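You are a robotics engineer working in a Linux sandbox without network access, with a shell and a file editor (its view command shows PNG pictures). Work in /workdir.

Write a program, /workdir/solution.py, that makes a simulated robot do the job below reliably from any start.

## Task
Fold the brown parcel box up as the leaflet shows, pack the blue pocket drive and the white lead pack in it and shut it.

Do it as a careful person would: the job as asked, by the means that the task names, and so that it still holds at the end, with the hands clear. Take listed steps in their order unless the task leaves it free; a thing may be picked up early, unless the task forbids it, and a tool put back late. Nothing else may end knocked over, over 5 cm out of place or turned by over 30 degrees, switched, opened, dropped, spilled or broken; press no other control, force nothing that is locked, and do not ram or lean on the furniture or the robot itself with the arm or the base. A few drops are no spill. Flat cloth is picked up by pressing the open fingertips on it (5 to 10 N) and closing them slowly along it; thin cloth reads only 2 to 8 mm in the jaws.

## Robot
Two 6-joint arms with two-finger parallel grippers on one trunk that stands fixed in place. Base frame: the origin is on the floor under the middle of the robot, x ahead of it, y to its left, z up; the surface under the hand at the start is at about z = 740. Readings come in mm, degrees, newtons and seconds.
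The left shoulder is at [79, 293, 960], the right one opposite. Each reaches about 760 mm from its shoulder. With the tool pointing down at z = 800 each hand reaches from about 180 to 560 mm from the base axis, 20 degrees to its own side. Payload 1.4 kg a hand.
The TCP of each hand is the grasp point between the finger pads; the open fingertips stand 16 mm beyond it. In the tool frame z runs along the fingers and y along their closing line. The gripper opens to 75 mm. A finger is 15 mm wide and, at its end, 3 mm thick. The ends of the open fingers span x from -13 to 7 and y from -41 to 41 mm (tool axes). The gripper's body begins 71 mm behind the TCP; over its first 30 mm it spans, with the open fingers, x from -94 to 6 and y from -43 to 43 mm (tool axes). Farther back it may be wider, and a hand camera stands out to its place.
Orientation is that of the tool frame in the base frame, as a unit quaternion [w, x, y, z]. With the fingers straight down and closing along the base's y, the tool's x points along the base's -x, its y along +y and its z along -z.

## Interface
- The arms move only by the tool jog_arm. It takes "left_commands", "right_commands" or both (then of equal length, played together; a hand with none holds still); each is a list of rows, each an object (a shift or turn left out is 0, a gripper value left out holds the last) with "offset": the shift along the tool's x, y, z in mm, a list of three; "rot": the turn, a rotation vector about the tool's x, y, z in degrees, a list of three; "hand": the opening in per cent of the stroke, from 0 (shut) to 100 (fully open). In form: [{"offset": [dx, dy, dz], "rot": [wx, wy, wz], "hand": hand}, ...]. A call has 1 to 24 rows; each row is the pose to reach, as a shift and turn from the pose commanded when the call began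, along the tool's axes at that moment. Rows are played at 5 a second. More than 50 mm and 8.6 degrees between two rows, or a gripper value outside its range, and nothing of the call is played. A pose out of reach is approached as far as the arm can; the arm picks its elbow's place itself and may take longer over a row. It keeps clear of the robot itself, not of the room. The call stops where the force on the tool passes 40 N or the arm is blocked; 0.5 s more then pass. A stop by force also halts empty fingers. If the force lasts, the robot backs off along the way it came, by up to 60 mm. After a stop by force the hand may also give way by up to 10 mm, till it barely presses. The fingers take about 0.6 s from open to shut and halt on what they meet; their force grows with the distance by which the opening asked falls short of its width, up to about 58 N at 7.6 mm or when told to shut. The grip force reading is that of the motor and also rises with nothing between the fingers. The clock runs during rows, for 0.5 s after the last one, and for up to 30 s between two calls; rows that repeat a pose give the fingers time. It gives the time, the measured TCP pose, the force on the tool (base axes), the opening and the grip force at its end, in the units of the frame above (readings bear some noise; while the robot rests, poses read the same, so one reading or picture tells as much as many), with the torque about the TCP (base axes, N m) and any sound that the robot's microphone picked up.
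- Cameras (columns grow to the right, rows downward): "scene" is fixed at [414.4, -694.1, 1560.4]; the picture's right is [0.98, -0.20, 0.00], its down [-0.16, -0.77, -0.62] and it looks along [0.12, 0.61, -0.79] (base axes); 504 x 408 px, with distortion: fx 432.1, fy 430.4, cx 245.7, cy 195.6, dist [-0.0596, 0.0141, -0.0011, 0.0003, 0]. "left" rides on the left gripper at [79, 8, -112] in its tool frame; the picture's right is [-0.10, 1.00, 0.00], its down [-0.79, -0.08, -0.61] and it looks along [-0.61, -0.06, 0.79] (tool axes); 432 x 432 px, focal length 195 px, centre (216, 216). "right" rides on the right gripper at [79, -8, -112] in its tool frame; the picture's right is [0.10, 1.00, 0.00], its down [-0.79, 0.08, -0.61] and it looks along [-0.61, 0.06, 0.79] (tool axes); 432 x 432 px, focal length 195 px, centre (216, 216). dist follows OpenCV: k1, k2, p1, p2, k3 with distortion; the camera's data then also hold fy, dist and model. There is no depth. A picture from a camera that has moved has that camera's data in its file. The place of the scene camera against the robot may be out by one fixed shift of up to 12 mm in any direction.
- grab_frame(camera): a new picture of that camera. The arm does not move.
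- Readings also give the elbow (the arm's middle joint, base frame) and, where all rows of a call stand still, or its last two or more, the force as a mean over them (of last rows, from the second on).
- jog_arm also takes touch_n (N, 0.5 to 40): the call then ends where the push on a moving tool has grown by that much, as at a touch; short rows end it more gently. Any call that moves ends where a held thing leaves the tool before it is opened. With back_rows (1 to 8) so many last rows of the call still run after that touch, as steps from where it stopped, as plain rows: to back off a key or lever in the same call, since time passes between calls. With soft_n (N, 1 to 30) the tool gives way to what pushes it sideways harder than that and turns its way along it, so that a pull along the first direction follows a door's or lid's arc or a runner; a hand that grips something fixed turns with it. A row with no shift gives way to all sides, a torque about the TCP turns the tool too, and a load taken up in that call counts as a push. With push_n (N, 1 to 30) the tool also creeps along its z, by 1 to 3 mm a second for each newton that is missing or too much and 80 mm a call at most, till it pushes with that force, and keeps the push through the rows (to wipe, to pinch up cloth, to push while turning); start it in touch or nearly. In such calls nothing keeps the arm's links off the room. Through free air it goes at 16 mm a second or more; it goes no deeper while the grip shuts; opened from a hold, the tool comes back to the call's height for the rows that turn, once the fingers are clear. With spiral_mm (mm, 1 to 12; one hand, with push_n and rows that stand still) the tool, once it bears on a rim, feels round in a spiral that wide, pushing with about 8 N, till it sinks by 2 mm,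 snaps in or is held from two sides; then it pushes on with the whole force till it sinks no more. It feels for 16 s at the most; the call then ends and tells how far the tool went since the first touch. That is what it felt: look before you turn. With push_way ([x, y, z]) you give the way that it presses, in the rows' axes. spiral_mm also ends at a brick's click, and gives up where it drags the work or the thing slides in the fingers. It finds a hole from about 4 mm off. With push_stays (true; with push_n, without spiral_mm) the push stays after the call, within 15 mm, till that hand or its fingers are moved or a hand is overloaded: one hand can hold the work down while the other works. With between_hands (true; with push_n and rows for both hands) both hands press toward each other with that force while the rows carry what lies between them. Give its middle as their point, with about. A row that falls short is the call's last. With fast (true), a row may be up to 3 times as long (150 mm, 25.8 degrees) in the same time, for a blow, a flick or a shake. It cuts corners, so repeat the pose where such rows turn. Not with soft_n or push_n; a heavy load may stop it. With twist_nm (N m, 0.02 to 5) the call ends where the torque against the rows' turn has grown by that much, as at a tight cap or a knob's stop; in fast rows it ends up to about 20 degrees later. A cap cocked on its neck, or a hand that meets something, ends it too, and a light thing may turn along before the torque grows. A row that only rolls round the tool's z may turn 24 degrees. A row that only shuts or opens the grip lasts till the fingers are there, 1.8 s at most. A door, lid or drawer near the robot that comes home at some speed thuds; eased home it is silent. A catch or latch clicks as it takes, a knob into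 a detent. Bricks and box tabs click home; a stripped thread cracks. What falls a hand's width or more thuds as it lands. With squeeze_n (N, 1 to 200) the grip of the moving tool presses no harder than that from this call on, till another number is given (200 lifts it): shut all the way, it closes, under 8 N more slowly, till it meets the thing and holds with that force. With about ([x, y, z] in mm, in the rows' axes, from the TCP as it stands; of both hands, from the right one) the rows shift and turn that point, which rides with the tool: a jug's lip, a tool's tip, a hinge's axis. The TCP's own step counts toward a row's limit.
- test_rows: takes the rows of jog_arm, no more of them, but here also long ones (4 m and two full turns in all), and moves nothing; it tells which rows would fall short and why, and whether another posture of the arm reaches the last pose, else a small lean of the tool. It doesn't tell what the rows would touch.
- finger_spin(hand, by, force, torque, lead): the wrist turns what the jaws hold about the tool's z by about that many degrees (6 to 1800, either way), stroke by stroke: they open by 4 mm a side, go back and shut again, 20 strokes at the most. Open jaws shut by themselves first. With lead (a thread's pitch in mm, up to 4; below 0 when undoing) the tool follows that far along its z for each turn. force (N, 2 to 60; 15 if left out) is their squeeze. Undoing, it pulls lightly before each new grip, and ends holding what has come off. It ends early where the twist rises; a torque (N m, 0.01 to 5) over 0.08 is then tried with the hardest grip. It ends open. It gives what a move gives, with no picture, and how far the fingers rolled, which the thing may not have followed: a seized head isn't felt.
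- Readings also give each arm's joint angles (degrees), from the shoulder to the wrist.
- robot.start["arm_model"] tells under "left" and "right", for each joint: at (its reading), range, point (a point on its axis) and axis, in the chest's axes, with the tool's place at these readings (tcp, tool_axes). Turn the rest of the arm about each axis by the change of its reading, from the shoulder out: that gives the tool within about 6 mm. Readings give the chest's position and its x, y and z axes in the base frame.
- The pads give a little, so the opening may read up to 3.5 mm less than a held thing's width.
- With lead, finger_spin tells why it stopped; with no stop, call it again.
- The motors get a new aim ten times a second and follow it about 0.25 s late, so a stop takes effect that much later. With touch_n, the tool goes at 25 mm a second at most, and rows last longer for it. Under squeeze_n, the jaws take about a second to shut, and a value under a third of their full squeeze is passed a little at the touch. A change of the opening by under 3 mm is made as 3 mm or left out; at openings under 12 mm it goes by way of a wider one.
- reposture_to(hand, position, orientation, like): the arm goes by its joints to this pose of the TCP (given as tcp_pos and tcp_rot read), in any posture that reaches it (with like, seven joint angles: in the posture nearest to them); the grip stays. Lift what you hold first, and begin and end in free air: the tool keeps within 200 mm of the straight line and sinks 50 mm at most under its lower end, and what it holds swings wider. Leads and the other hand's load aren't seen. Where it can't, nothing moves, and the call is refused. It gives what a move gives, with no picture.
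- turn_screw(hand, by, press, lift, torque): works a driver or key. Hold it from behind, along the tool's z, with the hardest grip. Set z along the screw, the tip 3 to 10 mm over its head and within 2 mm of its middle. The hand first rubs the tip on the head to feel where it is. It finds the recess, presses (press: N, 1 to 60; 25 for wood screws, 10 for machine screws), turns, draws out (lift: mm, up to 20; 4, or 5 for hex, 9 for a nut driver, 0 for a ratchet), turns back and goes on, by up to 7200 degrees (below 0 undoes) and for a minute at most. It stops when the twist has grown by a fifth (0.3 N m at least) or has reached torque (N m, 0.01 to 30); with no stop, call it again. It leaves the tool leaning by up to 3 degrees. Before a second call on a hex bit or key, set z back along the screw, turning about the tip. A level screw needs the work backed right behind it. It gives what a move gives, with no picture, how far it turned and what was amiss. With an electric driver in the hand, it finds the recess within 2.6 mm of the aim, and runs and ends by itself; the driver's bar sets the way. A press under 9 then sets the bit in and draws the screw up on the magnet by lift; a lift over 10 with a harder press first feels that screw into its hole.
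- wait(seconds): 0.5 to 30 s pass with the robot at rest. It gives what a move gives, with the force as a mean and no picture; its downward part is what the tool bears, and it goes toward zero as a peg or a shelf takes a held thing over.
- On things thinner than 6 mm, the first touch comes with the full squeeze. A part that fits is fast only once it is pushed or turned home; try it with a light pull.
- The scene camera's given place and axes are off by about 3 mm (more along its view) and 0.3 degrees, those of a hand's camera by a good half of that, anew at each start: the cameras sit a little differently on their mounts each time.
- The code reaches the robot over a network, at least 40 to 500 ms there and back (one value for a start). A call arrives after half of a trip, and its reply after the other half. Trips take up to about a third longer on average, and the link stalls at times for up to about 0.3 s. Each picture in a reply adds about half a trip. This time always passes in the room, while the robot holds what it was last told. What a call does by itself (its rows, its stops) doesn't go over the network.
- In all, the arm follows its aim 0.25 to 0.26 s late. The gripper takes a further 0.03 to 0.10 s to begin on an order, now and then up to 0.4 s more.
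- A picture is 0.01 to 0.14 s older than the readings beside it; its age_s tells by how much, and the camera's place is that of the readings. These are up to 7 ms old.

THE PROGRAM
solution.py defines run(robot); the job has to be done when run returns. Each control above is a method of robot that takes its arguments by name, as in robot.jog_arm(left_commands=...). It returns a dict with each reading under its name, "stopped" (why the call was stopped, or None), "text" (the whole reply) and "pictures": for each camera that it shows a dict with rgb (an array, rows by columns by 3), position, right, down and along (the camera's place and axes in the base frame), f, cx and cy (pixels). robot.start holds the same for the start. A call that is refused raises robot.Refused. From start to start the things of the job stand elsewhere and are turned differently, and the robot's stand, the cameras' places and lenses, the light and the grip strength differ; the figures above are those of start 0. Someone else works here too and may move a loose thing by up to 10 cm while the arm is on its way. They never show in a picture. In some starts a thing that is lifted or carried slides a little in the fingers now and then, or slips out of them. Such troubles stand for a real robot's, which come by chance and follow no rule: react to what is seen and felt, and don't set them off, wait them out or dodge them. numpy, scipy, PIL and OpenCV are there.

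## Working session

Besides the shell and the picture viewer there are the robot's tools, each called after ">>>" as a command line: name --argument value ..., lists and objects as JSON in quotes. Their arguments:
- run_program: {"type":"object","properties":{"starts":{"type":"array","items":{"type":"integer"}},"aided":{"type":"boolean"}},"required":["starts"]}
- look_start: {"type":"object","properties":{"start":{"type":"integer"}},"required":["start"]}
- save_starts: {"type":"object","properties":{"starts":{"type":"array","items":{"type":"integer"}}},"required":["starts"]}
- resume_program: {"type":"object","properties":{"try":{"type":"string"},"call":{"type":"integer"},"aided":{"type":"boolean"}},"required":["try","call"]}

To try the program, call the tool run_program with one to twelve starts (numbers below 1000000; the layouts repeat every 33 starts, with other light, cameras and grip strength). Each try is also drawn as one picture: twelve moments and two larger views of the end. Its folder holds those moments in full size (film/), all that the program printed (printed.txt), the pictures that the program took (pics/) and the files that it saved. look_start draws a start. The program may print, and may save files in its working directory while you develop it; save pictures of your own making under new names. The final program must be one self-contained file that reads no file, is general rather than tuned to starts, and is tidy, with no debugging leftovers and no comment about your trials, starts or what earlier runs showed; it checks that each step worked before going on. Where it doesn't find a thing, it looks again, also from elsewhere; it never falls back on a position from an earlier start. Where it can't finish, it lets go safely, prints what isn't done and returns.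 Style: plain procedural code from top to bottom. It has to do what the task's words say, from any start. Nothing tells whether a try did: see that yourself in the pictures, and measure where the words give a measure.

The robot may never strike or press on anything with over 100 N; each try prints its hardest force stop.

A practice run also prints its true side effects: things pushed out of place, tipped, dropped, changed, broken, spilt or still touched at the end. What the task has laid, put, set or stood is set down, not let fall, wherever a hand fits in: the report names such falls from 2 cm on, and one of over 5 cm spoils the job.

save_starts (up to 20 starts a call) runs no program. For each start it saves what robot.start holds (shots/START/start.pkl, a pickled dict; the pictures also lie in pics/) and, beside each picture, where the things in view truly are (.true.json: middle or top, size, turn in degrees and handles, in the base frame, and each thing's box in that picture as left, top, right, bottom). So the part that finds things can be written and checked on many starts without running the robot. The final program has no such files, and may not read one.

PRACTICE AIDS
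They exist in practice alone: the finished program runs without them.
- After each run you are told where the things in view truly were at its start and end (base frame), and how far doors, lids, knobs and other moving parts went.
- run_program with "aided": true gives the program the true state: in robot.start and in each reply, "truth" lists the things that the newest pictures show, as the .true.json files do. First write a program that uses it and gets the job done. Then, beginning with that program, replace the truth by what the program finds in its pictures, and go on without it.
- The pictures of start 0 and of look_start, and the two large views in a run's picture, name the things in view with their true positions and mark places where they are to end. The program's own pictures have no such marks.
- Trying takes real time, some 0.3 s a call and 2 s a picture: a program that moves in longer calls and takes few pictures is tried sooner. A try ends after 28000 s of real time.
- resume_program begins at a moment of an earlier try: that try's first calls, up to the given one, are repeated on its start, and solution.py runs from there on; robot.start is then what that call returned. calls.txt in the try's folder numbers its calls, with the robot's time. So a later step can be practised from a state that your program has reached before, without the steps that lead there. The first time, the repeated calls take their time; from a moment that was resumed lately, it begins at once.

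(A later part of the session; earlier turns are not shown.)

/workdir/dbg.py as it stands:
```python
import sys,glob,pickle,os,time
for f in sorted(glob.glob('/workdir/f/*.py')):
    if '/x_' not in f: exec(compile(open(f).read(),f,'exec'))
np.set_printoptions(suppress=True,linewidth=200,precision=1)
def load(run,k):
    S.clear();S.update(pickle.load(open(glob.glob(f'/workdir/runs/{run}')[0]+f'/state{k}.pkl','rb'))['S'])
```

```bash
cd /workdir && cat t19.py; python3 t19.py 075; echo; python3 t19.py 076
```

```text
exec(open('dbg.py').read())
for d in sorted(glob.glob(f'runs/{sys.argv[1]}*')):
    C=[c for c in pickle.load(open(d+'/calls.pkl','rb')) if c['who'][0].startswith('lift')]
    if not C: continue
    print(d[5:],C[0]['place'].round())
    i=0;lines=sorted({c['who'][0] for c in C});row=''
    for c in C:
        k=lines.index(c['who'][0]);t=list(c['tips'].values())[0]
        if k==0 and row: print('  ',row);row=''
        if k: row+=f"{c['n']} ({t[0][1]:.0f},{t[0][2]:.1f}) F({t[1][1]:.0f},{t[1][2]:.0f}) {c['A']['front']:.0f}/{c['A']['top']:.0f}/{c['A']['inner']:.0f} dy{(c['P']['brown parcel box'][1]-C[0]['P']['brown parcel box'][1]):.0f} | "
    print('  ',row)
075_start37 [381. -86. 178.]
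   259 (-166,7.5) F(-0,1) 0/-0/-0 dy0 | 260 (-156,4.7) F(-3,5) 0/-0/-0 dy0 | 261 (-156,13.4) F(-4,-2) 3/1/1 dy0 | 262 (-167,21.3) F(0,-2) 1/1/1 dy0 | 265 (-166,7.9) F(-0,1) 1/1/1 dy0 | 266 (-155,4.4) F(-6,6) 1/1/1 dy0 | 267 (-155,12.4) F(-4,-2) 4/2/1 dy0 | 268 (-167,22.1) F(3,-2) 1/1/1 dy0 | 271 (-167,6.5) F(0,3) 1/1/1 dy0 | 272 (-155,4.5) F(-4,8) 1/1/1 dy0 | 273 (-155,12.3) F(-4,-2) 4/2/1 dy0 | 274 (-167,20.8) F(1,-1) 0/1/1 dy0 | 276 (-167,4.8) F(-3,4) -0/-0/1 dy0 | 277 (-159,4.9) F(-9,8) -0/-0/0 dy0 | 278 (-138,12.4) F(-0,-2) 0/-0/0 dy0 | 279 (-166,21.4) F(1,-0) 0/-0/0 dy0 | 282 (-167,8.2) F(-0,2) 0/-0/0 dy0 | 283 (-154,4.9) F(-7,5) 0/-0/0 dy0 | 284 (-154,13.5) F(-8,0) 3/2/1 dy0 | 285 (-168,21.2) F(0,-1) 1/1/1 dy0 | 288 (-168,8.8) F(-1,2) 1/1/1 dy0 | 289 (-155,4.5) F(-5,6) 1/1/1 dy0 | 290 (-155,12.9) F(-2,-2) 4/2/2 dy0 | 291 (-167,21.5) F(0,-2) 0/1/1 dy0 | 294 (-167,7.6) F(0,2) 0/1/1 dy0 | 295 (-155,4.6) F(-6,7) 0/1/1 dy0 | 296 (-154,13.0) F(-6,-1) 4/2/2 dy0 | 297 (-167,21.4) F(1,-2) 0/1/1 dy0 | 300 (-168,7.4) F(-0,3) 0/1/1 dy0 | 301 (-155,4.5) F(-3,8) 0/1/1 dy0 | 302 (-155,13.1) F(-6,-2) 4/2/2 dy0 | 303 (-168,19.4) F(0,-2) 1/1/1 dy0 | 305 (-167,4.6) F(-1,6) 0/-0/0 dy0 | 306 (-137,3.7) F(2,6) -0/-0/0 dy0 | 307 (-136,12.1) F(0,-1) -0/-0/0 dy0 | 308 (-166,20.8) F(2,-1) -0/-0/0 dy0 | 311 (-168,8.1) F(0,1) -0/-0/0 dy0 | 312 (-154,5.1) F(-7,5) -0/-0/0 dy0 | 313 (-154,13.6) F(-6,-2) 3/2/1 dy0 | 314 (-170,21.5) F(0,-0) 1/1/1 dy0 | 
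   327 (-156,4.4) F(-8,6) 0/1/1 dy0 | 328 (-124,107.0) F(2,0) 31/1/1 dy0 | 
075_start47 [399. -92. 190.]
   224 (-167,8.5) F(1,1) 0/-0/-0 dy0 | 225 (-157,3.1) F(-4,6) 0/-0/-0 dy0 | 226 (-156,12.0) F(-3,-1) 4/2/1 dy0 | 227 (-169,21.4) F(2,-1) 0/1/1 dy0 | 230 (-167,8.0) F(-1,3) 0/1/1 dy0 | 231 (-156,3.1) F(-6,7) 0/1/1 dy-1 | 232 (-156,11.5) F(-5,-2) 4/2/2 dy-1 | 233 (-168,19.5) F(-0,-1) 0/1/1 dy-1 | 236 (-169,8.1) F(-0,2) 0/1/1 dy-1 | 237 (-156,3.5) F(-4,4) 0/1/1 dy-1 | 238 (-155,12.4) F(-5,-1) 4/2/2 dy-1 | 239 (-168,21.0) F(2,-2) 0/1/1 dy-1 | 241 (-167,4.0) F(-1,2) -0/1/1 dy-1 | 242 (-140,1.7) F(0,8) -0/-0/0 dy-1 | 243 (-135,9.5) F(-0,-1) -0/-0/0 dy-1 | 244 (-166,17.2) F(1,-0) -0/-0/0 dy-1 | 247 (-168,7.7) F(0,1) -0/-0/0 dy-1 | 248 (-155,3.5) F(-9,6) -0/-0/0 dy-1 | 249 (-155,12.4) F(-7,-2) 3/2/1 dy-1 | 250 (-167,19.2) F(0,-1) 1/1/1 dy-1 | 253 (-166,8.5) F(1,1) 1/1/1 dy-1 | 254 (-155,2.9) F(-5,7) 1/1/1 dy-1 | 255 (-155,12.7) F(-4,-2) 5/2/2 dy-1 | 256 (-166,20.1) F(1,-2) 0/1/1 dy-1 | 259 (-167,6.9) F(-0,2) 0/1/1 dy-1 | 260 (-156,3.1) F(-6,8) 0/1/1 dy-1 | 261 (-155,12.4) F(-5,-1) 4/2/2 dy-1 | 262 (-169,19.2) F(0,-1) 0/1/1 dy-1 | 265 (-167,7.3) F(-0,1) 0/1/1 dy-1 | 266 (-156,3.3) F(-3,6) 0/1/1 dy-1 | 267 (-155,13.3) F(-5,-1) 5/2/2 dy-1 | 268 (-167,21.8) F(1,-2) 0/1/1 dy-1 | 270 (-166,3.6) F(-1,2) -0/-0/1 dy-1 | 271 (-137,2.0) F(0,7) -0/-0/0 dy-1 | 272 (-134,11.3) F(2,-1) -0/-0/0 dy-1 | 273 (-166,20.1) F(1,-2) -0/-0/0 dy-1 | 276 (-167,7.9) F(2,0) -0/-0/0 dy-1 | 277 (-155,3.6) F(-6,4) -0/-0/0 dy-1 | 278 (-154,11.4) F(-6,-1) 3/1/1 dy-1 | 279 (-167,19.2) F(1,-1) 1/1/1 dy-1 | 
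   292 (-156,2.9) F(-5,8) 1/1/1 dy-2 | 293 (-123,104.9) F(4,-0) 32/1/1 dy-2 | 
075_start48 [395. -85. 178.]
   227 (-167,7.3) F(2,1) 0/-0/-0 dy0 | 228 (-156,2.3) F(-4,7) 0/-0/-0 dy0 | 229 (-155,10.0) F(-4,-3) 3/1/1 dy0 | 230 (-168,19.9) F(1,-1) 1/1/1 dy0 | 233 (-167,7.2) F(-0,1) 1/1/1 dy0 | 234 (-155,2.4) F(-3,7) 1/1/1 dy0 | 235 (-155,11.1) F(-3,-3) 4/2/2 dy-1 | 236 (-167,20.0) F(1,-1) 0/1/1 dy-1 | 239 (-168,7.4) F(-1,2) 0/1/1 dy0 | 240 (-155,2.8) F(-8,4) 0/1/1 dy-1 | 241 (-154,12.3) F(-4,-2) 4/2/2 dy-1 | 242 (-168,19.3) F(1,-1) 0/1/1 dy-1 | 244 (-167,2.8) F(0,4) -0/-0/1 dy-1 | 245 (-139,1.3) F(-3,6) -0/-0/0 dy-1 | 246 (-138,9.8) F(2,-1) -0/-0/0 dy-1 | 247 (-165,18.4) F(2,-1) -0/-0/0 dy-1 | 250 (-168,7.8) F(-2,1) -0/-0/0 dy-1 | 251 (-154,3.2) F(-10,3) -0/-0/0 dy-1 | 252 (-154,12.4) F(-7,-2) 3/2/1 dy-1 | 253 (-169,19.2) F(1,-2) 1/1/1 dy-1 | 256 (-167,8.4) F(-0,2) 1/1/1 dy-1 | 257 (-155,2.3) F(-6,7) 1/1/1 dy-1 | 258 (-155,10.0) F(-3,-2) 4/2/1 dy-1 | 259 (-168,18.2) F(-0,-3) 0/1/1 dy-1 | 262 (-168,8.2) F(0,1) 0/1/1 dy-1 | 263 (-155,2.5) F(-3,6) 1/1/1 dy-1 | 264 (-154,10.9) F(-5,-2) 4/2/2 dy-1 | 265 (-170,19.9) F(1,-1) 0/1/1 dy-1 | 268 (-167,7.4) F(1,2) 0/1/1 dy-1 | 269 (-155,2.6) F(-3,5) 0/1/1 dy-1 | 270 (-154,12.7) F(-4,-2) 4/2/2 dy-1 | 271 (-168,20.9) F(0,-0) 0/1/1 dy-1 | 273 (-166,3.3) F(-1,3) -0/-0/1 dy-1 | 274 (-132,1.9) F(2,7) -0/-0/0 dy-1 | 275 (-134,11.0) F(0,-0) -0/-0/0 dy-1 | 276 (-166,19.2) F(-1,-1) -0/-0/0 dy-1 | 279 (-167,7.6) F(-0,3) -0/-0/0 dy-1 | 280 (-154,3.2) F(-9,3) -0/-0/0 dy-1 | 281 (-154,13.0) F(-7,-1) 3/2/1 dy-1 | 282 (-167,20.3) F(0,-2) 1/1/1 dy-1 | 
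   295 (-155,2.4) F(-6,6) 1/1/1 dy0 | 296 (-125,106.2) F(2,0) 31/1/1 dy0 | 
075_start50 [396. -85. 179.]
   260 (-167,7.6) F(-2,1) 0/-0/-0 dy0 | 261 (-156,3.0) F(-6,7) 0/-0/-0 dy0 | 262 (-156,10.3) F(-6,-2) 3/1/1 dy0 | 263 (-167,20.7) F(0,-2) 1/1/1 dy0 | 266 (-167,7.8) F(0,3) 1/1/1 dy0 | 267 (-156,2.9) F(-9,7) 1/1/1 dy0 | 268 (-156,11.9) F(-6,-1) 4/2/2 dy0 | 269 (-168,21.2) F(0,-2) 1/1/1 dy0 | 272 (-168,8.0) F(-0,2) 1/1/1 dy0 | 273 (-156,3.2) F(-7,5) 1/1/1 dy-1 | 274 (-155,12.9) F(-4,-2) 4/2/2 dy-1 | 275 (-168,20.9) F(1,-1) 0/1/1 dy-1 | 277 (-167,3.4) F(-1,2) -0/-0/1 dy-1 | 278 (-136,2.1) F(1,7) -0/-0/0 dy-1 | 279 (-136,9.7) F(-1,-2) -0/-0/0 dy-1 | 280 (-166,17.7) F(-1,-1) -0/-0/0 dy-1 | 283 (-167,7.2) F(-0,1) -0/-0/0 dy-1 | 284 (-156,3.4) F(-8,4) -0/-0/0 dy-1 | 285 (-155,12.2) F(-8,-1) 3/2/1 dy-1 | 286 (-169,20.2) F(2,-2) 1/1/1 dy-1 | 289 (-167,8.0) F(-0,1) 1/1/1 dy-1 | 290 (-156,3.1) F(-7,6) 1/1/1 dy-1 | 291 (-156,11.9) F(-4,-2) 4/2/2 dy-1 | 292 (-168,20.3) F(2,-1) 1/1/1 dy-1 | 295 (-167,8.8) F(-1,2) 1/1/1 dy-1 | 296 (-156,3.5) F(-6,6) 1/1/1 dy-1 | 297 (-155,13.2) F(-3,-2) 5/2/2 dy-1 | 298 (-168,21.3) F(1,-1) 0/1/1 dy-1 | 301 (-168,7.8) F(-1,1) 0/1/1 dy-1 | 302 (-156,3.4) F(-6,6) 0/1/1 dy-1 | 303 (-155,11.7) F(-4,-2) 4/2/2 dy-1 | 304 (-168,19.9) F(1,-1) 0/1/1 dy-1 | 306 (-167,3.4) F(-1,3) -0/-0/1 dy-1 | 307 (-139,1.6) F(-3,6) -0/-0/0 dy-1 | 308 (-137,9.8) F(-1,-1) -0/-0/0 dy-1 | 309 (-167,18.1) F(3,-1) -0/-0/0 dy-1 | 312 (-167,8.3) F(-2,1) -0/-0/0 dy-1 | 313 (-155,3.7) F(-9,4) -0/-0/0 dy-1 | 314 (-155,11.9) F(-7,-2) 3/1/1 dy-1 | 315 (-168,20.0) F(1,-2) 1/1/1 dy-1 | 
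   328 (-156,3.2) F(-5,6) 1/1/1 dy-1 | 329 (-124,106.3) F(3,0) 32/1/1 dy-1 | 
075_start51 [389. -86. 179.]
   265 (-167,8.4) F(0,1) 0/-0/-0 dy0 | 266 (-156,2.0) F(-4,4) 0/-0/-0 dy0 | 267 (-156,9.9) F(-5,-2) 3/1/1 dy0 | 268 (-168,19.8) F(0,-2) 1/1/1 dy0 | 271 (-168,7.4) F(-2,2) 1/1/1 dy0 | 272 (-156,2.2) F(-5,7) 1/1/1 dy0 | 273 (-155,10.9) F(-3,-1) 4/2/2 dy0 | 274 (-168,18.8) F(1,-2) 0/1/1 dy0 | 277 (-168,7.0) F(-0,3) 0/1/1 dy0 | 278 (-155,2.6) F(-5,2) 0/1/1 dy0 | 279 (-155,12.6) F(-3,-3) 5/2/2 dy0 | 280 (-167,20.9) F(1,-2) 0/1/1 dy0 | 282 (-167,4.2) F(-0,3) 0/1/1 dy0 | 283 (-154,1.2) F(-6,6) -0/0/0 dy0 | 284 (-136,8.4) F(-1,-1) -0/-0/0 dy0 | 285 (-166,16.4) F(0,-1) -0/-0/0 dy0 | 288 (-167,7.3) F(-0,3) -0/-0/0 dy0 | 289 (-155,2.6) F(-9,4) -0/-0/0 dy0 | 290 (-154,11.2) F(-8,-2) 3/2/1 dy0 | 291 (-167,18.0) F(2,-1) 1/1/1 dy0 | 294 (-168,7.7) F(1,1) 1/1/1 dy0 | 295 (-155,2.0) F(-6,6) 1/1/1 dy0 | 296 (-155,10.5) F(-4,-2) 4/2/2 dy0 | 297 (-170,17.8) F(1,-0) 0/1/1 dy0 | 300 (-167,8.7) F(-2,2) 0/1/1 dy0 | 301 (-155,2.1) F(-4,7) 0/1/1 dy0 | 302 (-155,10.5) F(-4,-2) 4/2/2 dy0 | 303 (-167,17.4) F(-0,-2) 1/1/1 dy0 | 306 (-168,7.3) F(-2,2) 1/1/1 dy0 | 307 (-155,2.5) F(-5,4) 1/1/1 dy0 | 308 (-154,13.2) F(-4,-1) 5/3/2 dy0 | 309 (-169,21.4) F(1,-2) 0/1/1 dy0 | 311 (-166,2.4) F(-2,2) -0/-0/1 dy0 | 312 (-137,0.6) F(1,7) -0/-0/0 dy0 | 313 (-137,8.9) F(2,-2) -0/-0/0 dy0 | 314 (-165,18.5) F(0,-1) -0/-0/0 dy0 | 317 (-167,7.7) F(-0,2) -0/-0/0 dy0 | 318 (-155,2.2) F(-7,6) -0/-0/0 dy0 | 319 (-154,10.6) F(-8,-2) 3/1/1 dy0 | 320 (-167,17.5) F(-1,-2) 1/1/1 dy0 | 
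   333 (-156,1.9) F(-7,6) 1/1/1 dy0 | 334 (-124,104.7) F(-0,-2) 31/1/1 dy0 | 
075_start52 [386. -84. 179.]
   239 (-167,7.4) F(-0,2) 0/-0/-0 dy0 | 240 (-157,2.9) F(-6,7) 0/-0/-0 dy-1 | 241 (-157,12.1) F(-3,-2) 3/1/1 dy-1 | 242 (-168,19.1) F(-0,-1) 1/1/1 dy-1 | 245 (-167,8.7) F(0,2) 1/1/1 dy-1 | 246 (-157,2.9) F(-5,8) 1/1/1 dy-1 | 247 (-156,11.1) F(-5,-2) 4/2/2 dy-1 | 248 (-169,19.4) F(0,-2) 1/1/1 dy-1 | 251 (-168,7.9) F(-2,3) 1/1/1 dy-1 | 252 (-156,2.9) F(-6,5) 0/1/1 dy-1 | 253 (-156,11.8) F(-3,-3) 4/2/2 dy-1 | 254 (-168,21.3) F(0,-2) 0/1/1 dy-1 | 256 (-165,3.1) F(-3,6) -0/-0/1 dy-1 | 257 (-134,2.0) F(-2,6) -0/-0/0 dy-1 | 258 (-134,11.1) F(1,-1) -0/-0/0 dy-1 | 259 (-164,17.5) F(2,-1) -0/-0/0 dy-1 | 262 (-168,7.4) F(-1,1) -0/-0/0 dy-1 | 263 (-156,3.6) F(-10,3) -0/-0/0 dy-1 | 264 (-156,11.8) F(-7,-3) 3/1/1 dy-1 | 265 (-167,21.4) F(1,-1) 1/1/1 dy-1 | 268 (-167,8.1) F(-0,2) 1/1/1 dy-1 | 269 (-156,2.9) F(-6,7) 1/1/1 dy-1 | 270 (-156,12.5) F(-4,-2) 4/2/2 dy-1 | 271 (-168,20.4) F(0,-2) 1/1/1 dy-1 | 274 (-168,8.4) F(0,1) 1/1/1 dy-1 | 275 (-156,3.3) F(-3,4) 0/1/1 dy-1 | 276 (-156,11.2) F(-5,-1) 4/2/2 dy-1 | 277 (-169,19.6) F(-0,-2) 0/1/1 dy-1 | 280 (-167,7.6) F(-0,1) 0/1/1 dy-1 | 281 (-156,3.2) F(-3,7) 0/1/1 dy-1 | 282 (-156,11.3) F(-4,-2) 4/2/1 dy-1 | 283 (-168,18.9) F(1,-2) 0/1/1 dy-1 | 285 (-168,3.9) F(-1,2) -0/1/1 dy-1 | 286 (-142,1.6) F(1,7) -0/-0/0 dy-1 | 287 (-138,11.0) F(0,-1) -0/-0/0 dy-1 | 288 (-167,20.0) F(-0,-1) -0/-0/0 dy-1 | 291 (-168,8.4) F(-1,2) -0/-0/0 dy-1 | 292 (-156,3.5) F(-9,4) -0/-0/0 dy-1 | 293 (-155,13.1) F(-8,-1) 3/2/2 dy-1 | 294 (-168,21.7) F(1,-1) 1/1/1 dy-1 | 
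   307 (-156,3.2) F(-3,6) 0/1/1 dy0 | 308 (-126,107.1) F(2,-1) 31/1/1 dy0 | 
075_start54 [ 383. -111.  173.]
   269 (-166,8.3) F(1,1) 0/-0/-0 dy0 | 270 (-154,4.0) F(-7,7) 0/-0/-0 dy0 | 271 (-155,13.4) F(-3,-0) 3/1/1 dy0 | 272 (-168,20.8) F(1,-2) 0/1/1 dy0 | 275 (-167,7.8) F(-0,1) 0/1/1 dy0 | 276 (-154,4.0) F(-6,6) 1/1/1 dy0 | 277 (-154,12.4) F(-5,-2) 4/2/1 dy0 | 278 (-167,20.9) F(2,-1) 0/1/1 dy0 | 281 (-167,7.7) F(-2,2) 0/1/1 dy0 | 282 (-154,4.2) F(-5,5) 0/1/1 dy0 | 283 (-154,12.2) F(-4,-1) 4/2/1 dy0 | 284 (-167,20.6) F(2,-1) 0/1/1 dy0 | 286 (-166,4.5) F(1,4) 0/-0/0 dy0 | 287 (-139,2.7) F(-0,7) -0/-0/0 dy0 | 288 (-138,10.6) F(-0,-2) -0/-0/0 dy0 | 289 (-166,20.0) F(2,-1) -0/-0/0 dy0 | 292 (-167,8.1) F(-1,2) -0/-0/0 dy0 | 293 (-153,4.8) F(-8,5) -0/-0/0 dy0 | 294 (-153,12.1) F(-6,-2) 3/1/1 dy0 | 295 (-168,21.2) F(2,-1) 1/1/1 dy0 | 298 (-167,8.3) F(-1,3) 1/1/1 dy0 | 299 (-154,4.1) F(-7,7) 1/1/1 dy0 | 300 (-154,12.9) F(-3,-2) 4/2/2 dy0 | 301 (-168,21.5) F(1,-1) 0/1/1 dy0 | 304 (-167,7.7) F(-0,2) 0/1/1 dy0 | 305 (-154,4.4) F(-3,6) 0/1/1 dy0 | 306 (-154,12.1) F(-4,-2) 4/2/1 dy0 | 307 (-167,21.9) F(2,-2) 1/1/1 dy0 | 310 (-167,7.9) F(-0,1) 1/1/1 dy0 | 311 (-154,4.3) F(-3,8) 1/1/1 dy0 | 312 (-154,12.8) F(-3,-1) 4/2/2 dy0 | 313 (-167,21.7) F(0,-1) 0/1/1 dy0 | 315 (-166,4.4) F(-0,5) 0/-0/0 dy0 | 316 (-139,2.7) F(3,7) -0/-0/0 dy0 | 317 (-138,10.8) F(1,-1) -0/-0/0 dy0 | 318 (-166,19.5) F(4,-2) -0/-0/0 dy0 | 321 (-168,7.1) F(0,0) -0/-0/0 dy0 | 322 (-153,4.7) F(-7,4) -0/-0/0 dy0 | 323 (-153,12.8) F(-6,-1) 3/1/1 dy0 | 324 (-168,20.4) F(1,-1) 1/1/1 dy0 | 
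   337 (-155,4.2) F(-3,8) 1/1/1 dy0 | 338 (-124,105.9) F(2,0) 30/1/1 dy0 | 
075_start55 [440. -20. 181.]
   261 (-168,7.4) F(-0,1) 0/0/0 dy0 | 262 (-155,1.3) F(-3,5) 0/-0/-0 dy0 | 263 (-155,9.6) F(-3,-2) 3/1/1 dy0 | 264 (-167,17.8) F(-0,-2) 1/1/1 dy0 | 267 (-167,8.5) F(1,2) 1/1/1 dy0 | 268 (-154,0.9) F(-7,7) 1/1/1 dy0 | 269 (-154,10.1) F(-4,-2) 4/2/2 dy-1 | 270 (-167,17.6) F(1,-2) 1/1/1 dy-1 | 273 (-168,8.3) F(-0,1) 1/1/1 dy0 | 274 (-154,2.0) F(-5,2) 0/1/1 dy-1 | 275 (-154,12.3) F(-4,-3) 5/2/2 dy-1 | 276 (-168,21.0) F(0,-1) 0/1/1 dy-1 | 278 (-167,4.0) F(1,1) 0/1/1 dy-1 | 279 (-139,-0.3) F(0,7) -0/-0/0 dy-1 | 280 (-139,6.5) F(-0,-1) -0/-0/0 dy-1 | 281 (-165,16.0) F(-0,-1) -0/-0/0 dy-1 | 284 (-167,7.9) F(-0,2) -0/-0/0 dy-1 | 285 (-154,1.8) F(-9,2) -0/-0/0 dy-1 | 286 (-154,10.1) F(-6,-1) 3/1/1 dy-1 | 287 (-167,18.2) F(-0,-1) 1/1/1 dy-1 | 290 (-167,8.8) F(-1,1) 1/1/1 dy-1 | 291 (-154,1.1) F(-4,7) 1/1/1 dy-1 | 292 (-154,9.3) F(-4,-2) 4/2/1 dy-1 | 293 (-166,17.5) F(-1,-1) 0/1/1 dy-1 | 296 (-166,6.8) F(-2,2) 0/1/1 dy-1 | 297 (-154,1.4) F(-5,6) 0/1/1 dy-1 | 298 (-154,8.6) F(-4,-2) 4/2/1 dy-1 | 299 (-165,18.6) F(0,-1) 0/1/1 dy-1 | 302 (-167,7.9) F(1,1) 0/1/1 dy-1 | 303 (-155,1.6) F(-6,3) 0/1/1 dy-1 | 304 (-154,12.2) F(-4,-1) 5/2/2 dy-1 | 305 (-167,21.5) F(2,-1) 0/1/1 dy-1 | 307 (-167,3.4) F(-1,2) 0/1/1 dy-1 | 308 (-139,-0.3) F(-1,6) -0/-0/0 dy-1 | 309 (-138,8.5) F(0,-2) -0/-0/0 dy-1 | 310 (-166,16.2) F(1,-1) -0/-0/0 dy-1 | 313 (-168,7.1) F(0,1) -0/-0/0 dy-1 | 314 (-154,1.8) F(-6,3) -0/-0/0 dy-1 | 315 (-154,11.2) F(-6,-1) 3/2/1 dy-1 | 316 (-169,17.8) F(0,-2) 0/1/1 dy-1 | 
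   329 (-155,1.1) F(-6,6) 0/1/1 dy-1 | 330 (-124,103.8) F(2,0) 30/1/1 dy-1 | 
075_start56 [404. -98. 178.]
   313 (-167,9.1) F(-1,2) 0/-0/-0 dy0 | 314 (-157,1.4) F(-8,8) 0/-0/-0 dy0 | 315 (-156,7.8) F(-4,-2) 2/1/0 dy0 | 316 (-167,17.2) F(0,-1) 1/1/0 dy0 | 319 (-167,8.7) F(-1,2) 1/1/0 dy0 | 320 (-156,2.0) F(-6,5) 1/1/0 dy0 | 321 (-155,9.5) F(-6,-1) 4/2/1 dy0 | 322 (-168,19.0) F(2,-2) 0/1/1 dy0 | 325 (-167,8.4) F(-0,2) 0/1/1 dy0 | 326 (-155,2.2) F(-7,5) 0/1/1 dy0 | 327 (-155,12.5) F(-6,-2) 4/2/2 dy0 | 328 (-167,21.4) F(0,-1) 0/1/1 dy0 | 330 (-166,3.3) F(-0,2) 0/1/1 dy0 | 331 (-160,2.3) F(-4,7) -0/-0/0 dy0 | 332 (-136,10.7) F(-0,-1) 0/-0/0 dy0 | 333 (-167,18.9) F(0,-1) 0/-0/0 dy0 | 336 (-167,7.7) F(-3,3) 0/-0/0 dy0 | 337 (-155,2.1) F(-10,4) 0/-0/0 dy0 | 338 (-154,10.7) F(-6,-2) 3/1/1 dy-1 | 339 (-166,17.9) F(1,-0) 1/1/1 dy-1 | 342 (-167,7.6) F(-1,2) 1/1/1 dy-1 | 343 (-155,1.9) F(-4,7) 1/1/1 dy-1 | 344 (-155,9.9) F(-4,-2) 4/2/1 dy-1 | 345 (-167,18.2) F(0,-1) 1/1/1 dy-1 | 348 (-168,7.5) F(0,1) 1/1/1 dy-1 | 349 (-155,2.2) F(-3,7) 1/1/1 dy-1 | 350 (-155,10.5) F(-2,-2) 4/2/2 dy-1 | 351 (-168,17.8) F(2,-1) 1/1/1 dy-1 | 354 (-168,7.0) F(0,2) 1/1/1 dy-1 | 355 (-155,2.5) F(-3,4) 0/1/1 dy-1 | 356 (-154,12.6) F(-4,-2) 5/2/2 dy-1 | 357 (-169,20.1) F(1,-1) 0/1/1 dy-1 | 359 (-167,2.7) F(0,3) -0/0/1 dy-1 | 360 (-141,0.5) F(-4,5) -0/-0/0 dy-1 | 361 (-137,8.5) F(-1,-2) -0/-0/0 dy-1 | 362 (-166,18.2) F(1,-1) -0/-0/0 dy-1 | 365 (-166,8.0) F(-1,2) -0/-0/0 dy-1 | 366 (-154,2.6) F(-9,3) -0/-0/0 dy-1 | 367 (-154,10.4) F(-7,-2) 3/1/1 dy-1 | 368 (-167,17.7) F(1,-2) 1/1/1 dy-1 | 
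   381 (-156,2.2) F(-3,6) 1/1/1 dy-1 | 382 (-125,106.3) F(2,1) 32/1/1 dy-1 | 
075_start57 [388. -85. 179.]
   283 (-167,7.2) F(1,1) 0/-0/-0 dy0 | 284 (-156,2.4) F(-3,7) 0/-0/-0 dy0 | 285 (-155,10.9) F(-4,-2) 3/1/1 dy0 | 286 (-168,19.7) F(2,-2) 1/1/1 dy0 | 289 (-168,7.9) F(-2,1) 1/1/1 dy0 | 290 (-156,2.4) F(-3,10) 0/1/1 dy0 | 291 (-155,11.3) F(-5,-3) 4/2/2 dy0 | 292 (-168,21.1) F(-0,-1) 0/1/1 dy0 | 295 (-167,6.8) F(-1,2) 0/1/1 dy0 | 296 (-155,2.6) F(-6,5) 0/1/1 dy0 | 297 (-155,11.7) F(-3,-3) 4/2/2 dy0 | 298 (-168,20.5) F(-0,-2) 0/1/1 dy0 | 300 (-167,2.8) F(-0,4) -0/-0/1 dy0 | 301 (-138,1.2) F(-1,7) -0/-0/0 dy0 | 302 (-137,9.0) F(-0,-1) -0/-0/0 dy0 | 303 (-167,16.7) F(0,-1) -0/-0/0 dy0 | 306 (-166,7.7) F(1,2) -0/-0/0 dy0 | 307 (-154,3.1) F(-8,3) -0/-0/0 dy0 | 308 (-154,12.4) F(-7,-3) 3/2/1 dy0 | 309 (-168,20.4) F(1,-2) 1/1/1 dy0 | 312 (-168,9.0) F(-0,1) 1/1/1 dy0 | 313 (-155,2.6) F(-3,6) 0/1/1 dy0 | 314 (-155,11.6) F(-2,-3) 4/2/2 dy0 | 315 (-167,20.8) F(-0,-2) 0/1/1 dy0 | 318 (-167,8.5) F(1,-1) 0/1/1 dy0 | 319 (-155,2.6) F(-3,8) 0/1/1 dy0 | 320 (-154,11.6) F(-5,-2) 4/2/2 dy0 | 321 (-167,18.7) F(-1,-2) 1/1/1 dy0 | 324 (-169,7.6) F(1,1) 1/1/1 dy0 | 325 (-155,2.9) F(-3,6) 1/1/1 dy0 | 326 (-154,12.8) F(-4,-2) 5/2/2 dy0 | 327 (-168,20.3) F(1,-2) 0/1/1 dy0 | 329 (-167,3.0) F(-2,3) -0/-0/1 dy0 | 330 (-137,1.3) F(-2,6) -0/-0/0 dy0 | 331 (-137,9.2) F(1,-2) -0/-0/0 dy0 | 332 (-167,17.1) F(0,-2) -0/-0/0 dy0 | 335 (-167,8.5) F(1,-0) -0/-0/0 dy0 | 336 (-154,3.4) F(-10,3) -0/-0/0 dy0 | 337 (-154,12.6) F(-6,-2) 3/2/1 dy0 | 338 (-167,20.1) F(1,-1) 1/1/1 dy0 | 
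   351 (-155,2.4) F(-7,5) 1/1/1 dy0 | 352 (-125,105.1) F(-0,-1) 31/1/1 dy0 | 
075_start59 [395. -85. 178.]
   262 (-167,8.3) F(-1,2) 0/-0/-0 dy0 | 263 (-155,2.1) F(-5,6) 0/-0/-0 dy0 | 264 (-155,9.5) F(-5,-2) 3/1/1 dy0 | 265 (-169,18.8) F(1,-2) 1/1/1 dy0 | 268 (-167,8.0) F(-2,2) 1/1/1 dy0 | 269 (-155,2.1) F(-4,7) 1/1/1 dy0 | 270 (-155,10.2) F(-3,-1) 4/2/1 dy0 | 271 (-166,19.8) F(-2,-2) 1/1/1 dy0 | 274 (-167,8.3) F(-0,1) 1/1/1 dy0 | 275 (-155,2.6) F(-2,6) 1/1/1 dy0 | 276 (-154,12.0) F(-5,-2) 5/2/2 dy0 | 277 (-167,20.8) F(0,-0) 0/1/1 dy0 | 279 (-167,3.5) F(-0,2) 0/1/1 dy0 | 280 (-160,2.6) F(-6,7) -0/-0/0 dy0 | 281 (-138,11.0) F(2,-1) 0/-0/0 dy0 | 282 (-167,19.5) F(1,-1) 0/-0/0 dy0 | 285 (-168,7.6) F(1,2) 0/-0/0 dy0 | 286 (-154,2.6) F(-9,4) 0/-0/0 dy0 | 287 (-154,11.1) F(-5,-1) 3/1/1 dy0 | 288 (-168,19.0) F(-1,-2) 1/1/1 dy0 | 291 (-167,7.3) F(1,1) 1/1/1 dy0 | 292 (-155,2.1) F(-7,7) 1/1/1 dy0 | 293 (-155,9.9) F(-4,-2) 4/2/1 dy0 | 294 (-167,18.7) F(0,-1) 1/1/1 dy0 | 297 (-167,9.5) F(-1,2) 1/1/1 dy0 | 298 (-155,2.2) F(-5,6) 1/1/1 dy0 | 299 (-154,11.5) F(-5,-2) 4/2/2 dy0 | 300 (-167,19.6) F(1,-2) 0/1/1 dy0 | 303 (-167,7.3) F(1,2) 0/1/1 dy0 | 304 (-155,2.5) F(-4,5) 0/1/1 dy0 | 305 (-154,12.3) F(-5,-2) 4/2/2 dy0 | 306 (-167,19.9) F(1,-3) 0/1/1 dy0 | 308 (-168,3.6) F(-2,2) 0/1/1 dy0 | 309 (-139,0.9) F(-3,7) -0/-0/0 dy0 | 310 (-137,9.0) F(2,-2) -0/-0/0 dy0 | 311 (-167,16.1) F(0,-1) -0/-0/0 dy0 | 314 (-168,7.3) F(-0,1) -0/-0/0 dy0 | 315 (-154,2.7) F(-10,4) -0/-0/0 dy0 | 316 (-153,11.5) F(-9,0) 3/2/1 dy0 | 317 (-167,17.4) F(1,-1) 1/1/1 dy0 | 
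   330 (-155,2.0) F(-5,8) 1/1/1 dy0 | 331 (-125,105.2) F(2,0) 31/1/1 dy0 | 

076_start34 [438. -10. 180.]
   320 (-155,1.8) F(-3,7) 0/0/0 dy0 | 321 (-123,109.4) F(2,-1) 0/-0/-0 dy0 | 
   333 (-154,1.5) F(-6,5) 0/-0/-0 dy1 | 334 (-126,105.4) F(-0,-2) 0/-0/-0 dy1 | 
   346 (-154,1.6) F(-5,6) 0/-0/-0 dy1 | 347 (-125,105.0) F(2,-0) 30/1/1 dy1 | 
076_start46 [387. -87. 179.]
   338 (-156,1.4) F(-4,7) 0/-0/-0 dy0 | 339 (-124,105.9) F(2,0) 0/-0/-0 dy0 | 
   351 (-155,1.5) F(-2,7) 1/-0/-0 dy0 | 352 (-124,107.0) F(-2,-1) 30/1/1 dy0 | 
076_start47 [ 377. -110.  179.]
   239 (-156,3.0) F(-4,6) 0/-0/-0 dy0 | 240 (-125,107.4) F(-4,-0) 31/1/1 dy-1 | 
076_start49 [465.  -2. 185.]
   358 (-155,2.6) F(-5,5) 0/-0/0 dy0 | 359 (-123,107.9) F(2,-0) 0/-0/-0 dy0 | 
   371 (-155,2.5) F(-4,6) 0/-0/-0 dy0 | 372 (-124,107.4) F(1,-0) 0/-0/-0 dy0 | 
   384 (-154,2.4) F(-5,6) 0/-0/-0 dy0 | 385 (-124,106.1) F(1,0) 0/-0/-0 dy0 | 
   397 (-155,2.1) F(-3,7) 0/-0/-0 dy0 | 398 (-124,105.4) F(1,-2) 0/-0/-0 dy0 | 
   410 (-154,2.3) F(-6,7) 0/-0/-0 dy0 | 411 (-124,104.4) F(2,-0) 0/-0/-0 dy0 | 
   424 (-154,2.7) F(-4,6) 0/-0/-0 dy0 | 425 (-124,105.6) F(1,-0) 0/-0/-0 dy-1 | 
076_start50 [389. -85. 179.]
   250 (-157,2.6) F(-5,6) 0/-0/-0 dy0 | 251 (-122,109.0) F(3,-1) 0/0/0 dy0 | 
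   263 (-156,2.8) F(-9,6) 0/0/0 dy0 | 264 (-125,106.3) F(1,-1) 31/1/1 dy-1 | 
076_start60 [ 401. -102.  185.]
   344 (-156,1.6) F(-7,4) 0/-0/-0 dy0 | 345 (-121,106.8) F(-2,-1) 32/1/1 dy0 | 
076_start61 [396. -88. 179.]
   248 (-155,3.9) F(-5,7) 0/-0/-0 dy-1 | 249 (-123,109.8) F(5,-0) 0/0/0 dy-1 | 
   261 (-154,3.8) F(-5,7) 0/0/0 dy-1 | 262 (-125,105.7) F(-0,-1) 30/1/1 dy-1 | 
076_start62 [ 386. -133.  180.]
   284 (-156,1.4) F(-2,8) 0/0/0 dy0 | 285 (-124,106.4) F(3,-0) 0/-0/-0 dy0 | 
   297 (-155,1.7) F(-1,5) 0/-0/-0 dy0 | 298 (-123,102.9) F(3,0) 0/-0/-0 dy0 | 
   311 (-155,1.4) F(-8,6) 0/-0/-0 dy0 | 312 (-123,104.2) F(2,0) 0/-0/-0 dy0 | 
   325 (-155,1.4) F(-7,6) 0/-0/-0 dy-1 | 326 (-122,103.3) F(3,0) 0/-0/-0 dy-1 | 
   339 (-155,1.5) F(-3,8) 1/-0/-0 dy-1 | 340 (-125,104.5) F(3,-1) 32/1/1 dy-1 | 
076_start63 [382.  36. 174.]
   283 (-157,4.1) F(-4,6) 0/-0/-0 dy0 | 284 (-127,108.2) F(-0,-2) 27/0/0 dy0 | 
076_start64 [ 380. -134.  179.]
   281 (-155,2.9) F(-4,8) 0/-0/-0 dy0 | 282 (-123,108.7) F(3,1) 0/-0/-0 dy0 | 
   294 (-155,3.0) F(-3,8) 0/-0/-0 dy-1 | 295 (-124,107.7) F(3,-0) 0/-0/-0 dy-1 | 
   307 (-155,3.4) F(-3,6) 0/-0/-0 dy-1 | 308 (-124,105.6) F(-0,-1) 0/-0/-0 dy-1 | 
   320 (-155,3.0) F(-3,7) 0/-0/-0 dy-1 | 321 (-123,106.2) F(3,-1) 0/-0/-0 dy-1 | 
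   333 (-155,2.8) F(-4,8) 0/-0/-0 dy-1 | 334 (-124,105.4) F(3,-1) 0/-0/-0 dy-1 | 
   346 (-155,3.0) F(-2,8) 0/-0/-0 dy-1 | 347 (-124,105.0) F(4,-0) 0/-0/-0 dy-1 | 
076_start65 [391. -86. 179.]
   292 (-156,3.0) F(-6,6) 0/-0/-0 dy0 | 293 (-124,105.7) F(2,-0) 31/1/1 dy0 | 
```

```bash
cd /workdir; ls runs | tail -30
```

```text
074_start42
074_start43
074_start44
074_start45
074_start53
074_start55
075_start37
075_start46
075_start47
075_start48
075_start50
075_start51
075_start52
075_start54
075_start55
075_start56
075_start57
075_start59
076_start34
076_start46
076_start47
076_start49
076_start50
076_start54
076_start60
076_start61
076_start62
076_start63
076_start64
076_start65
```

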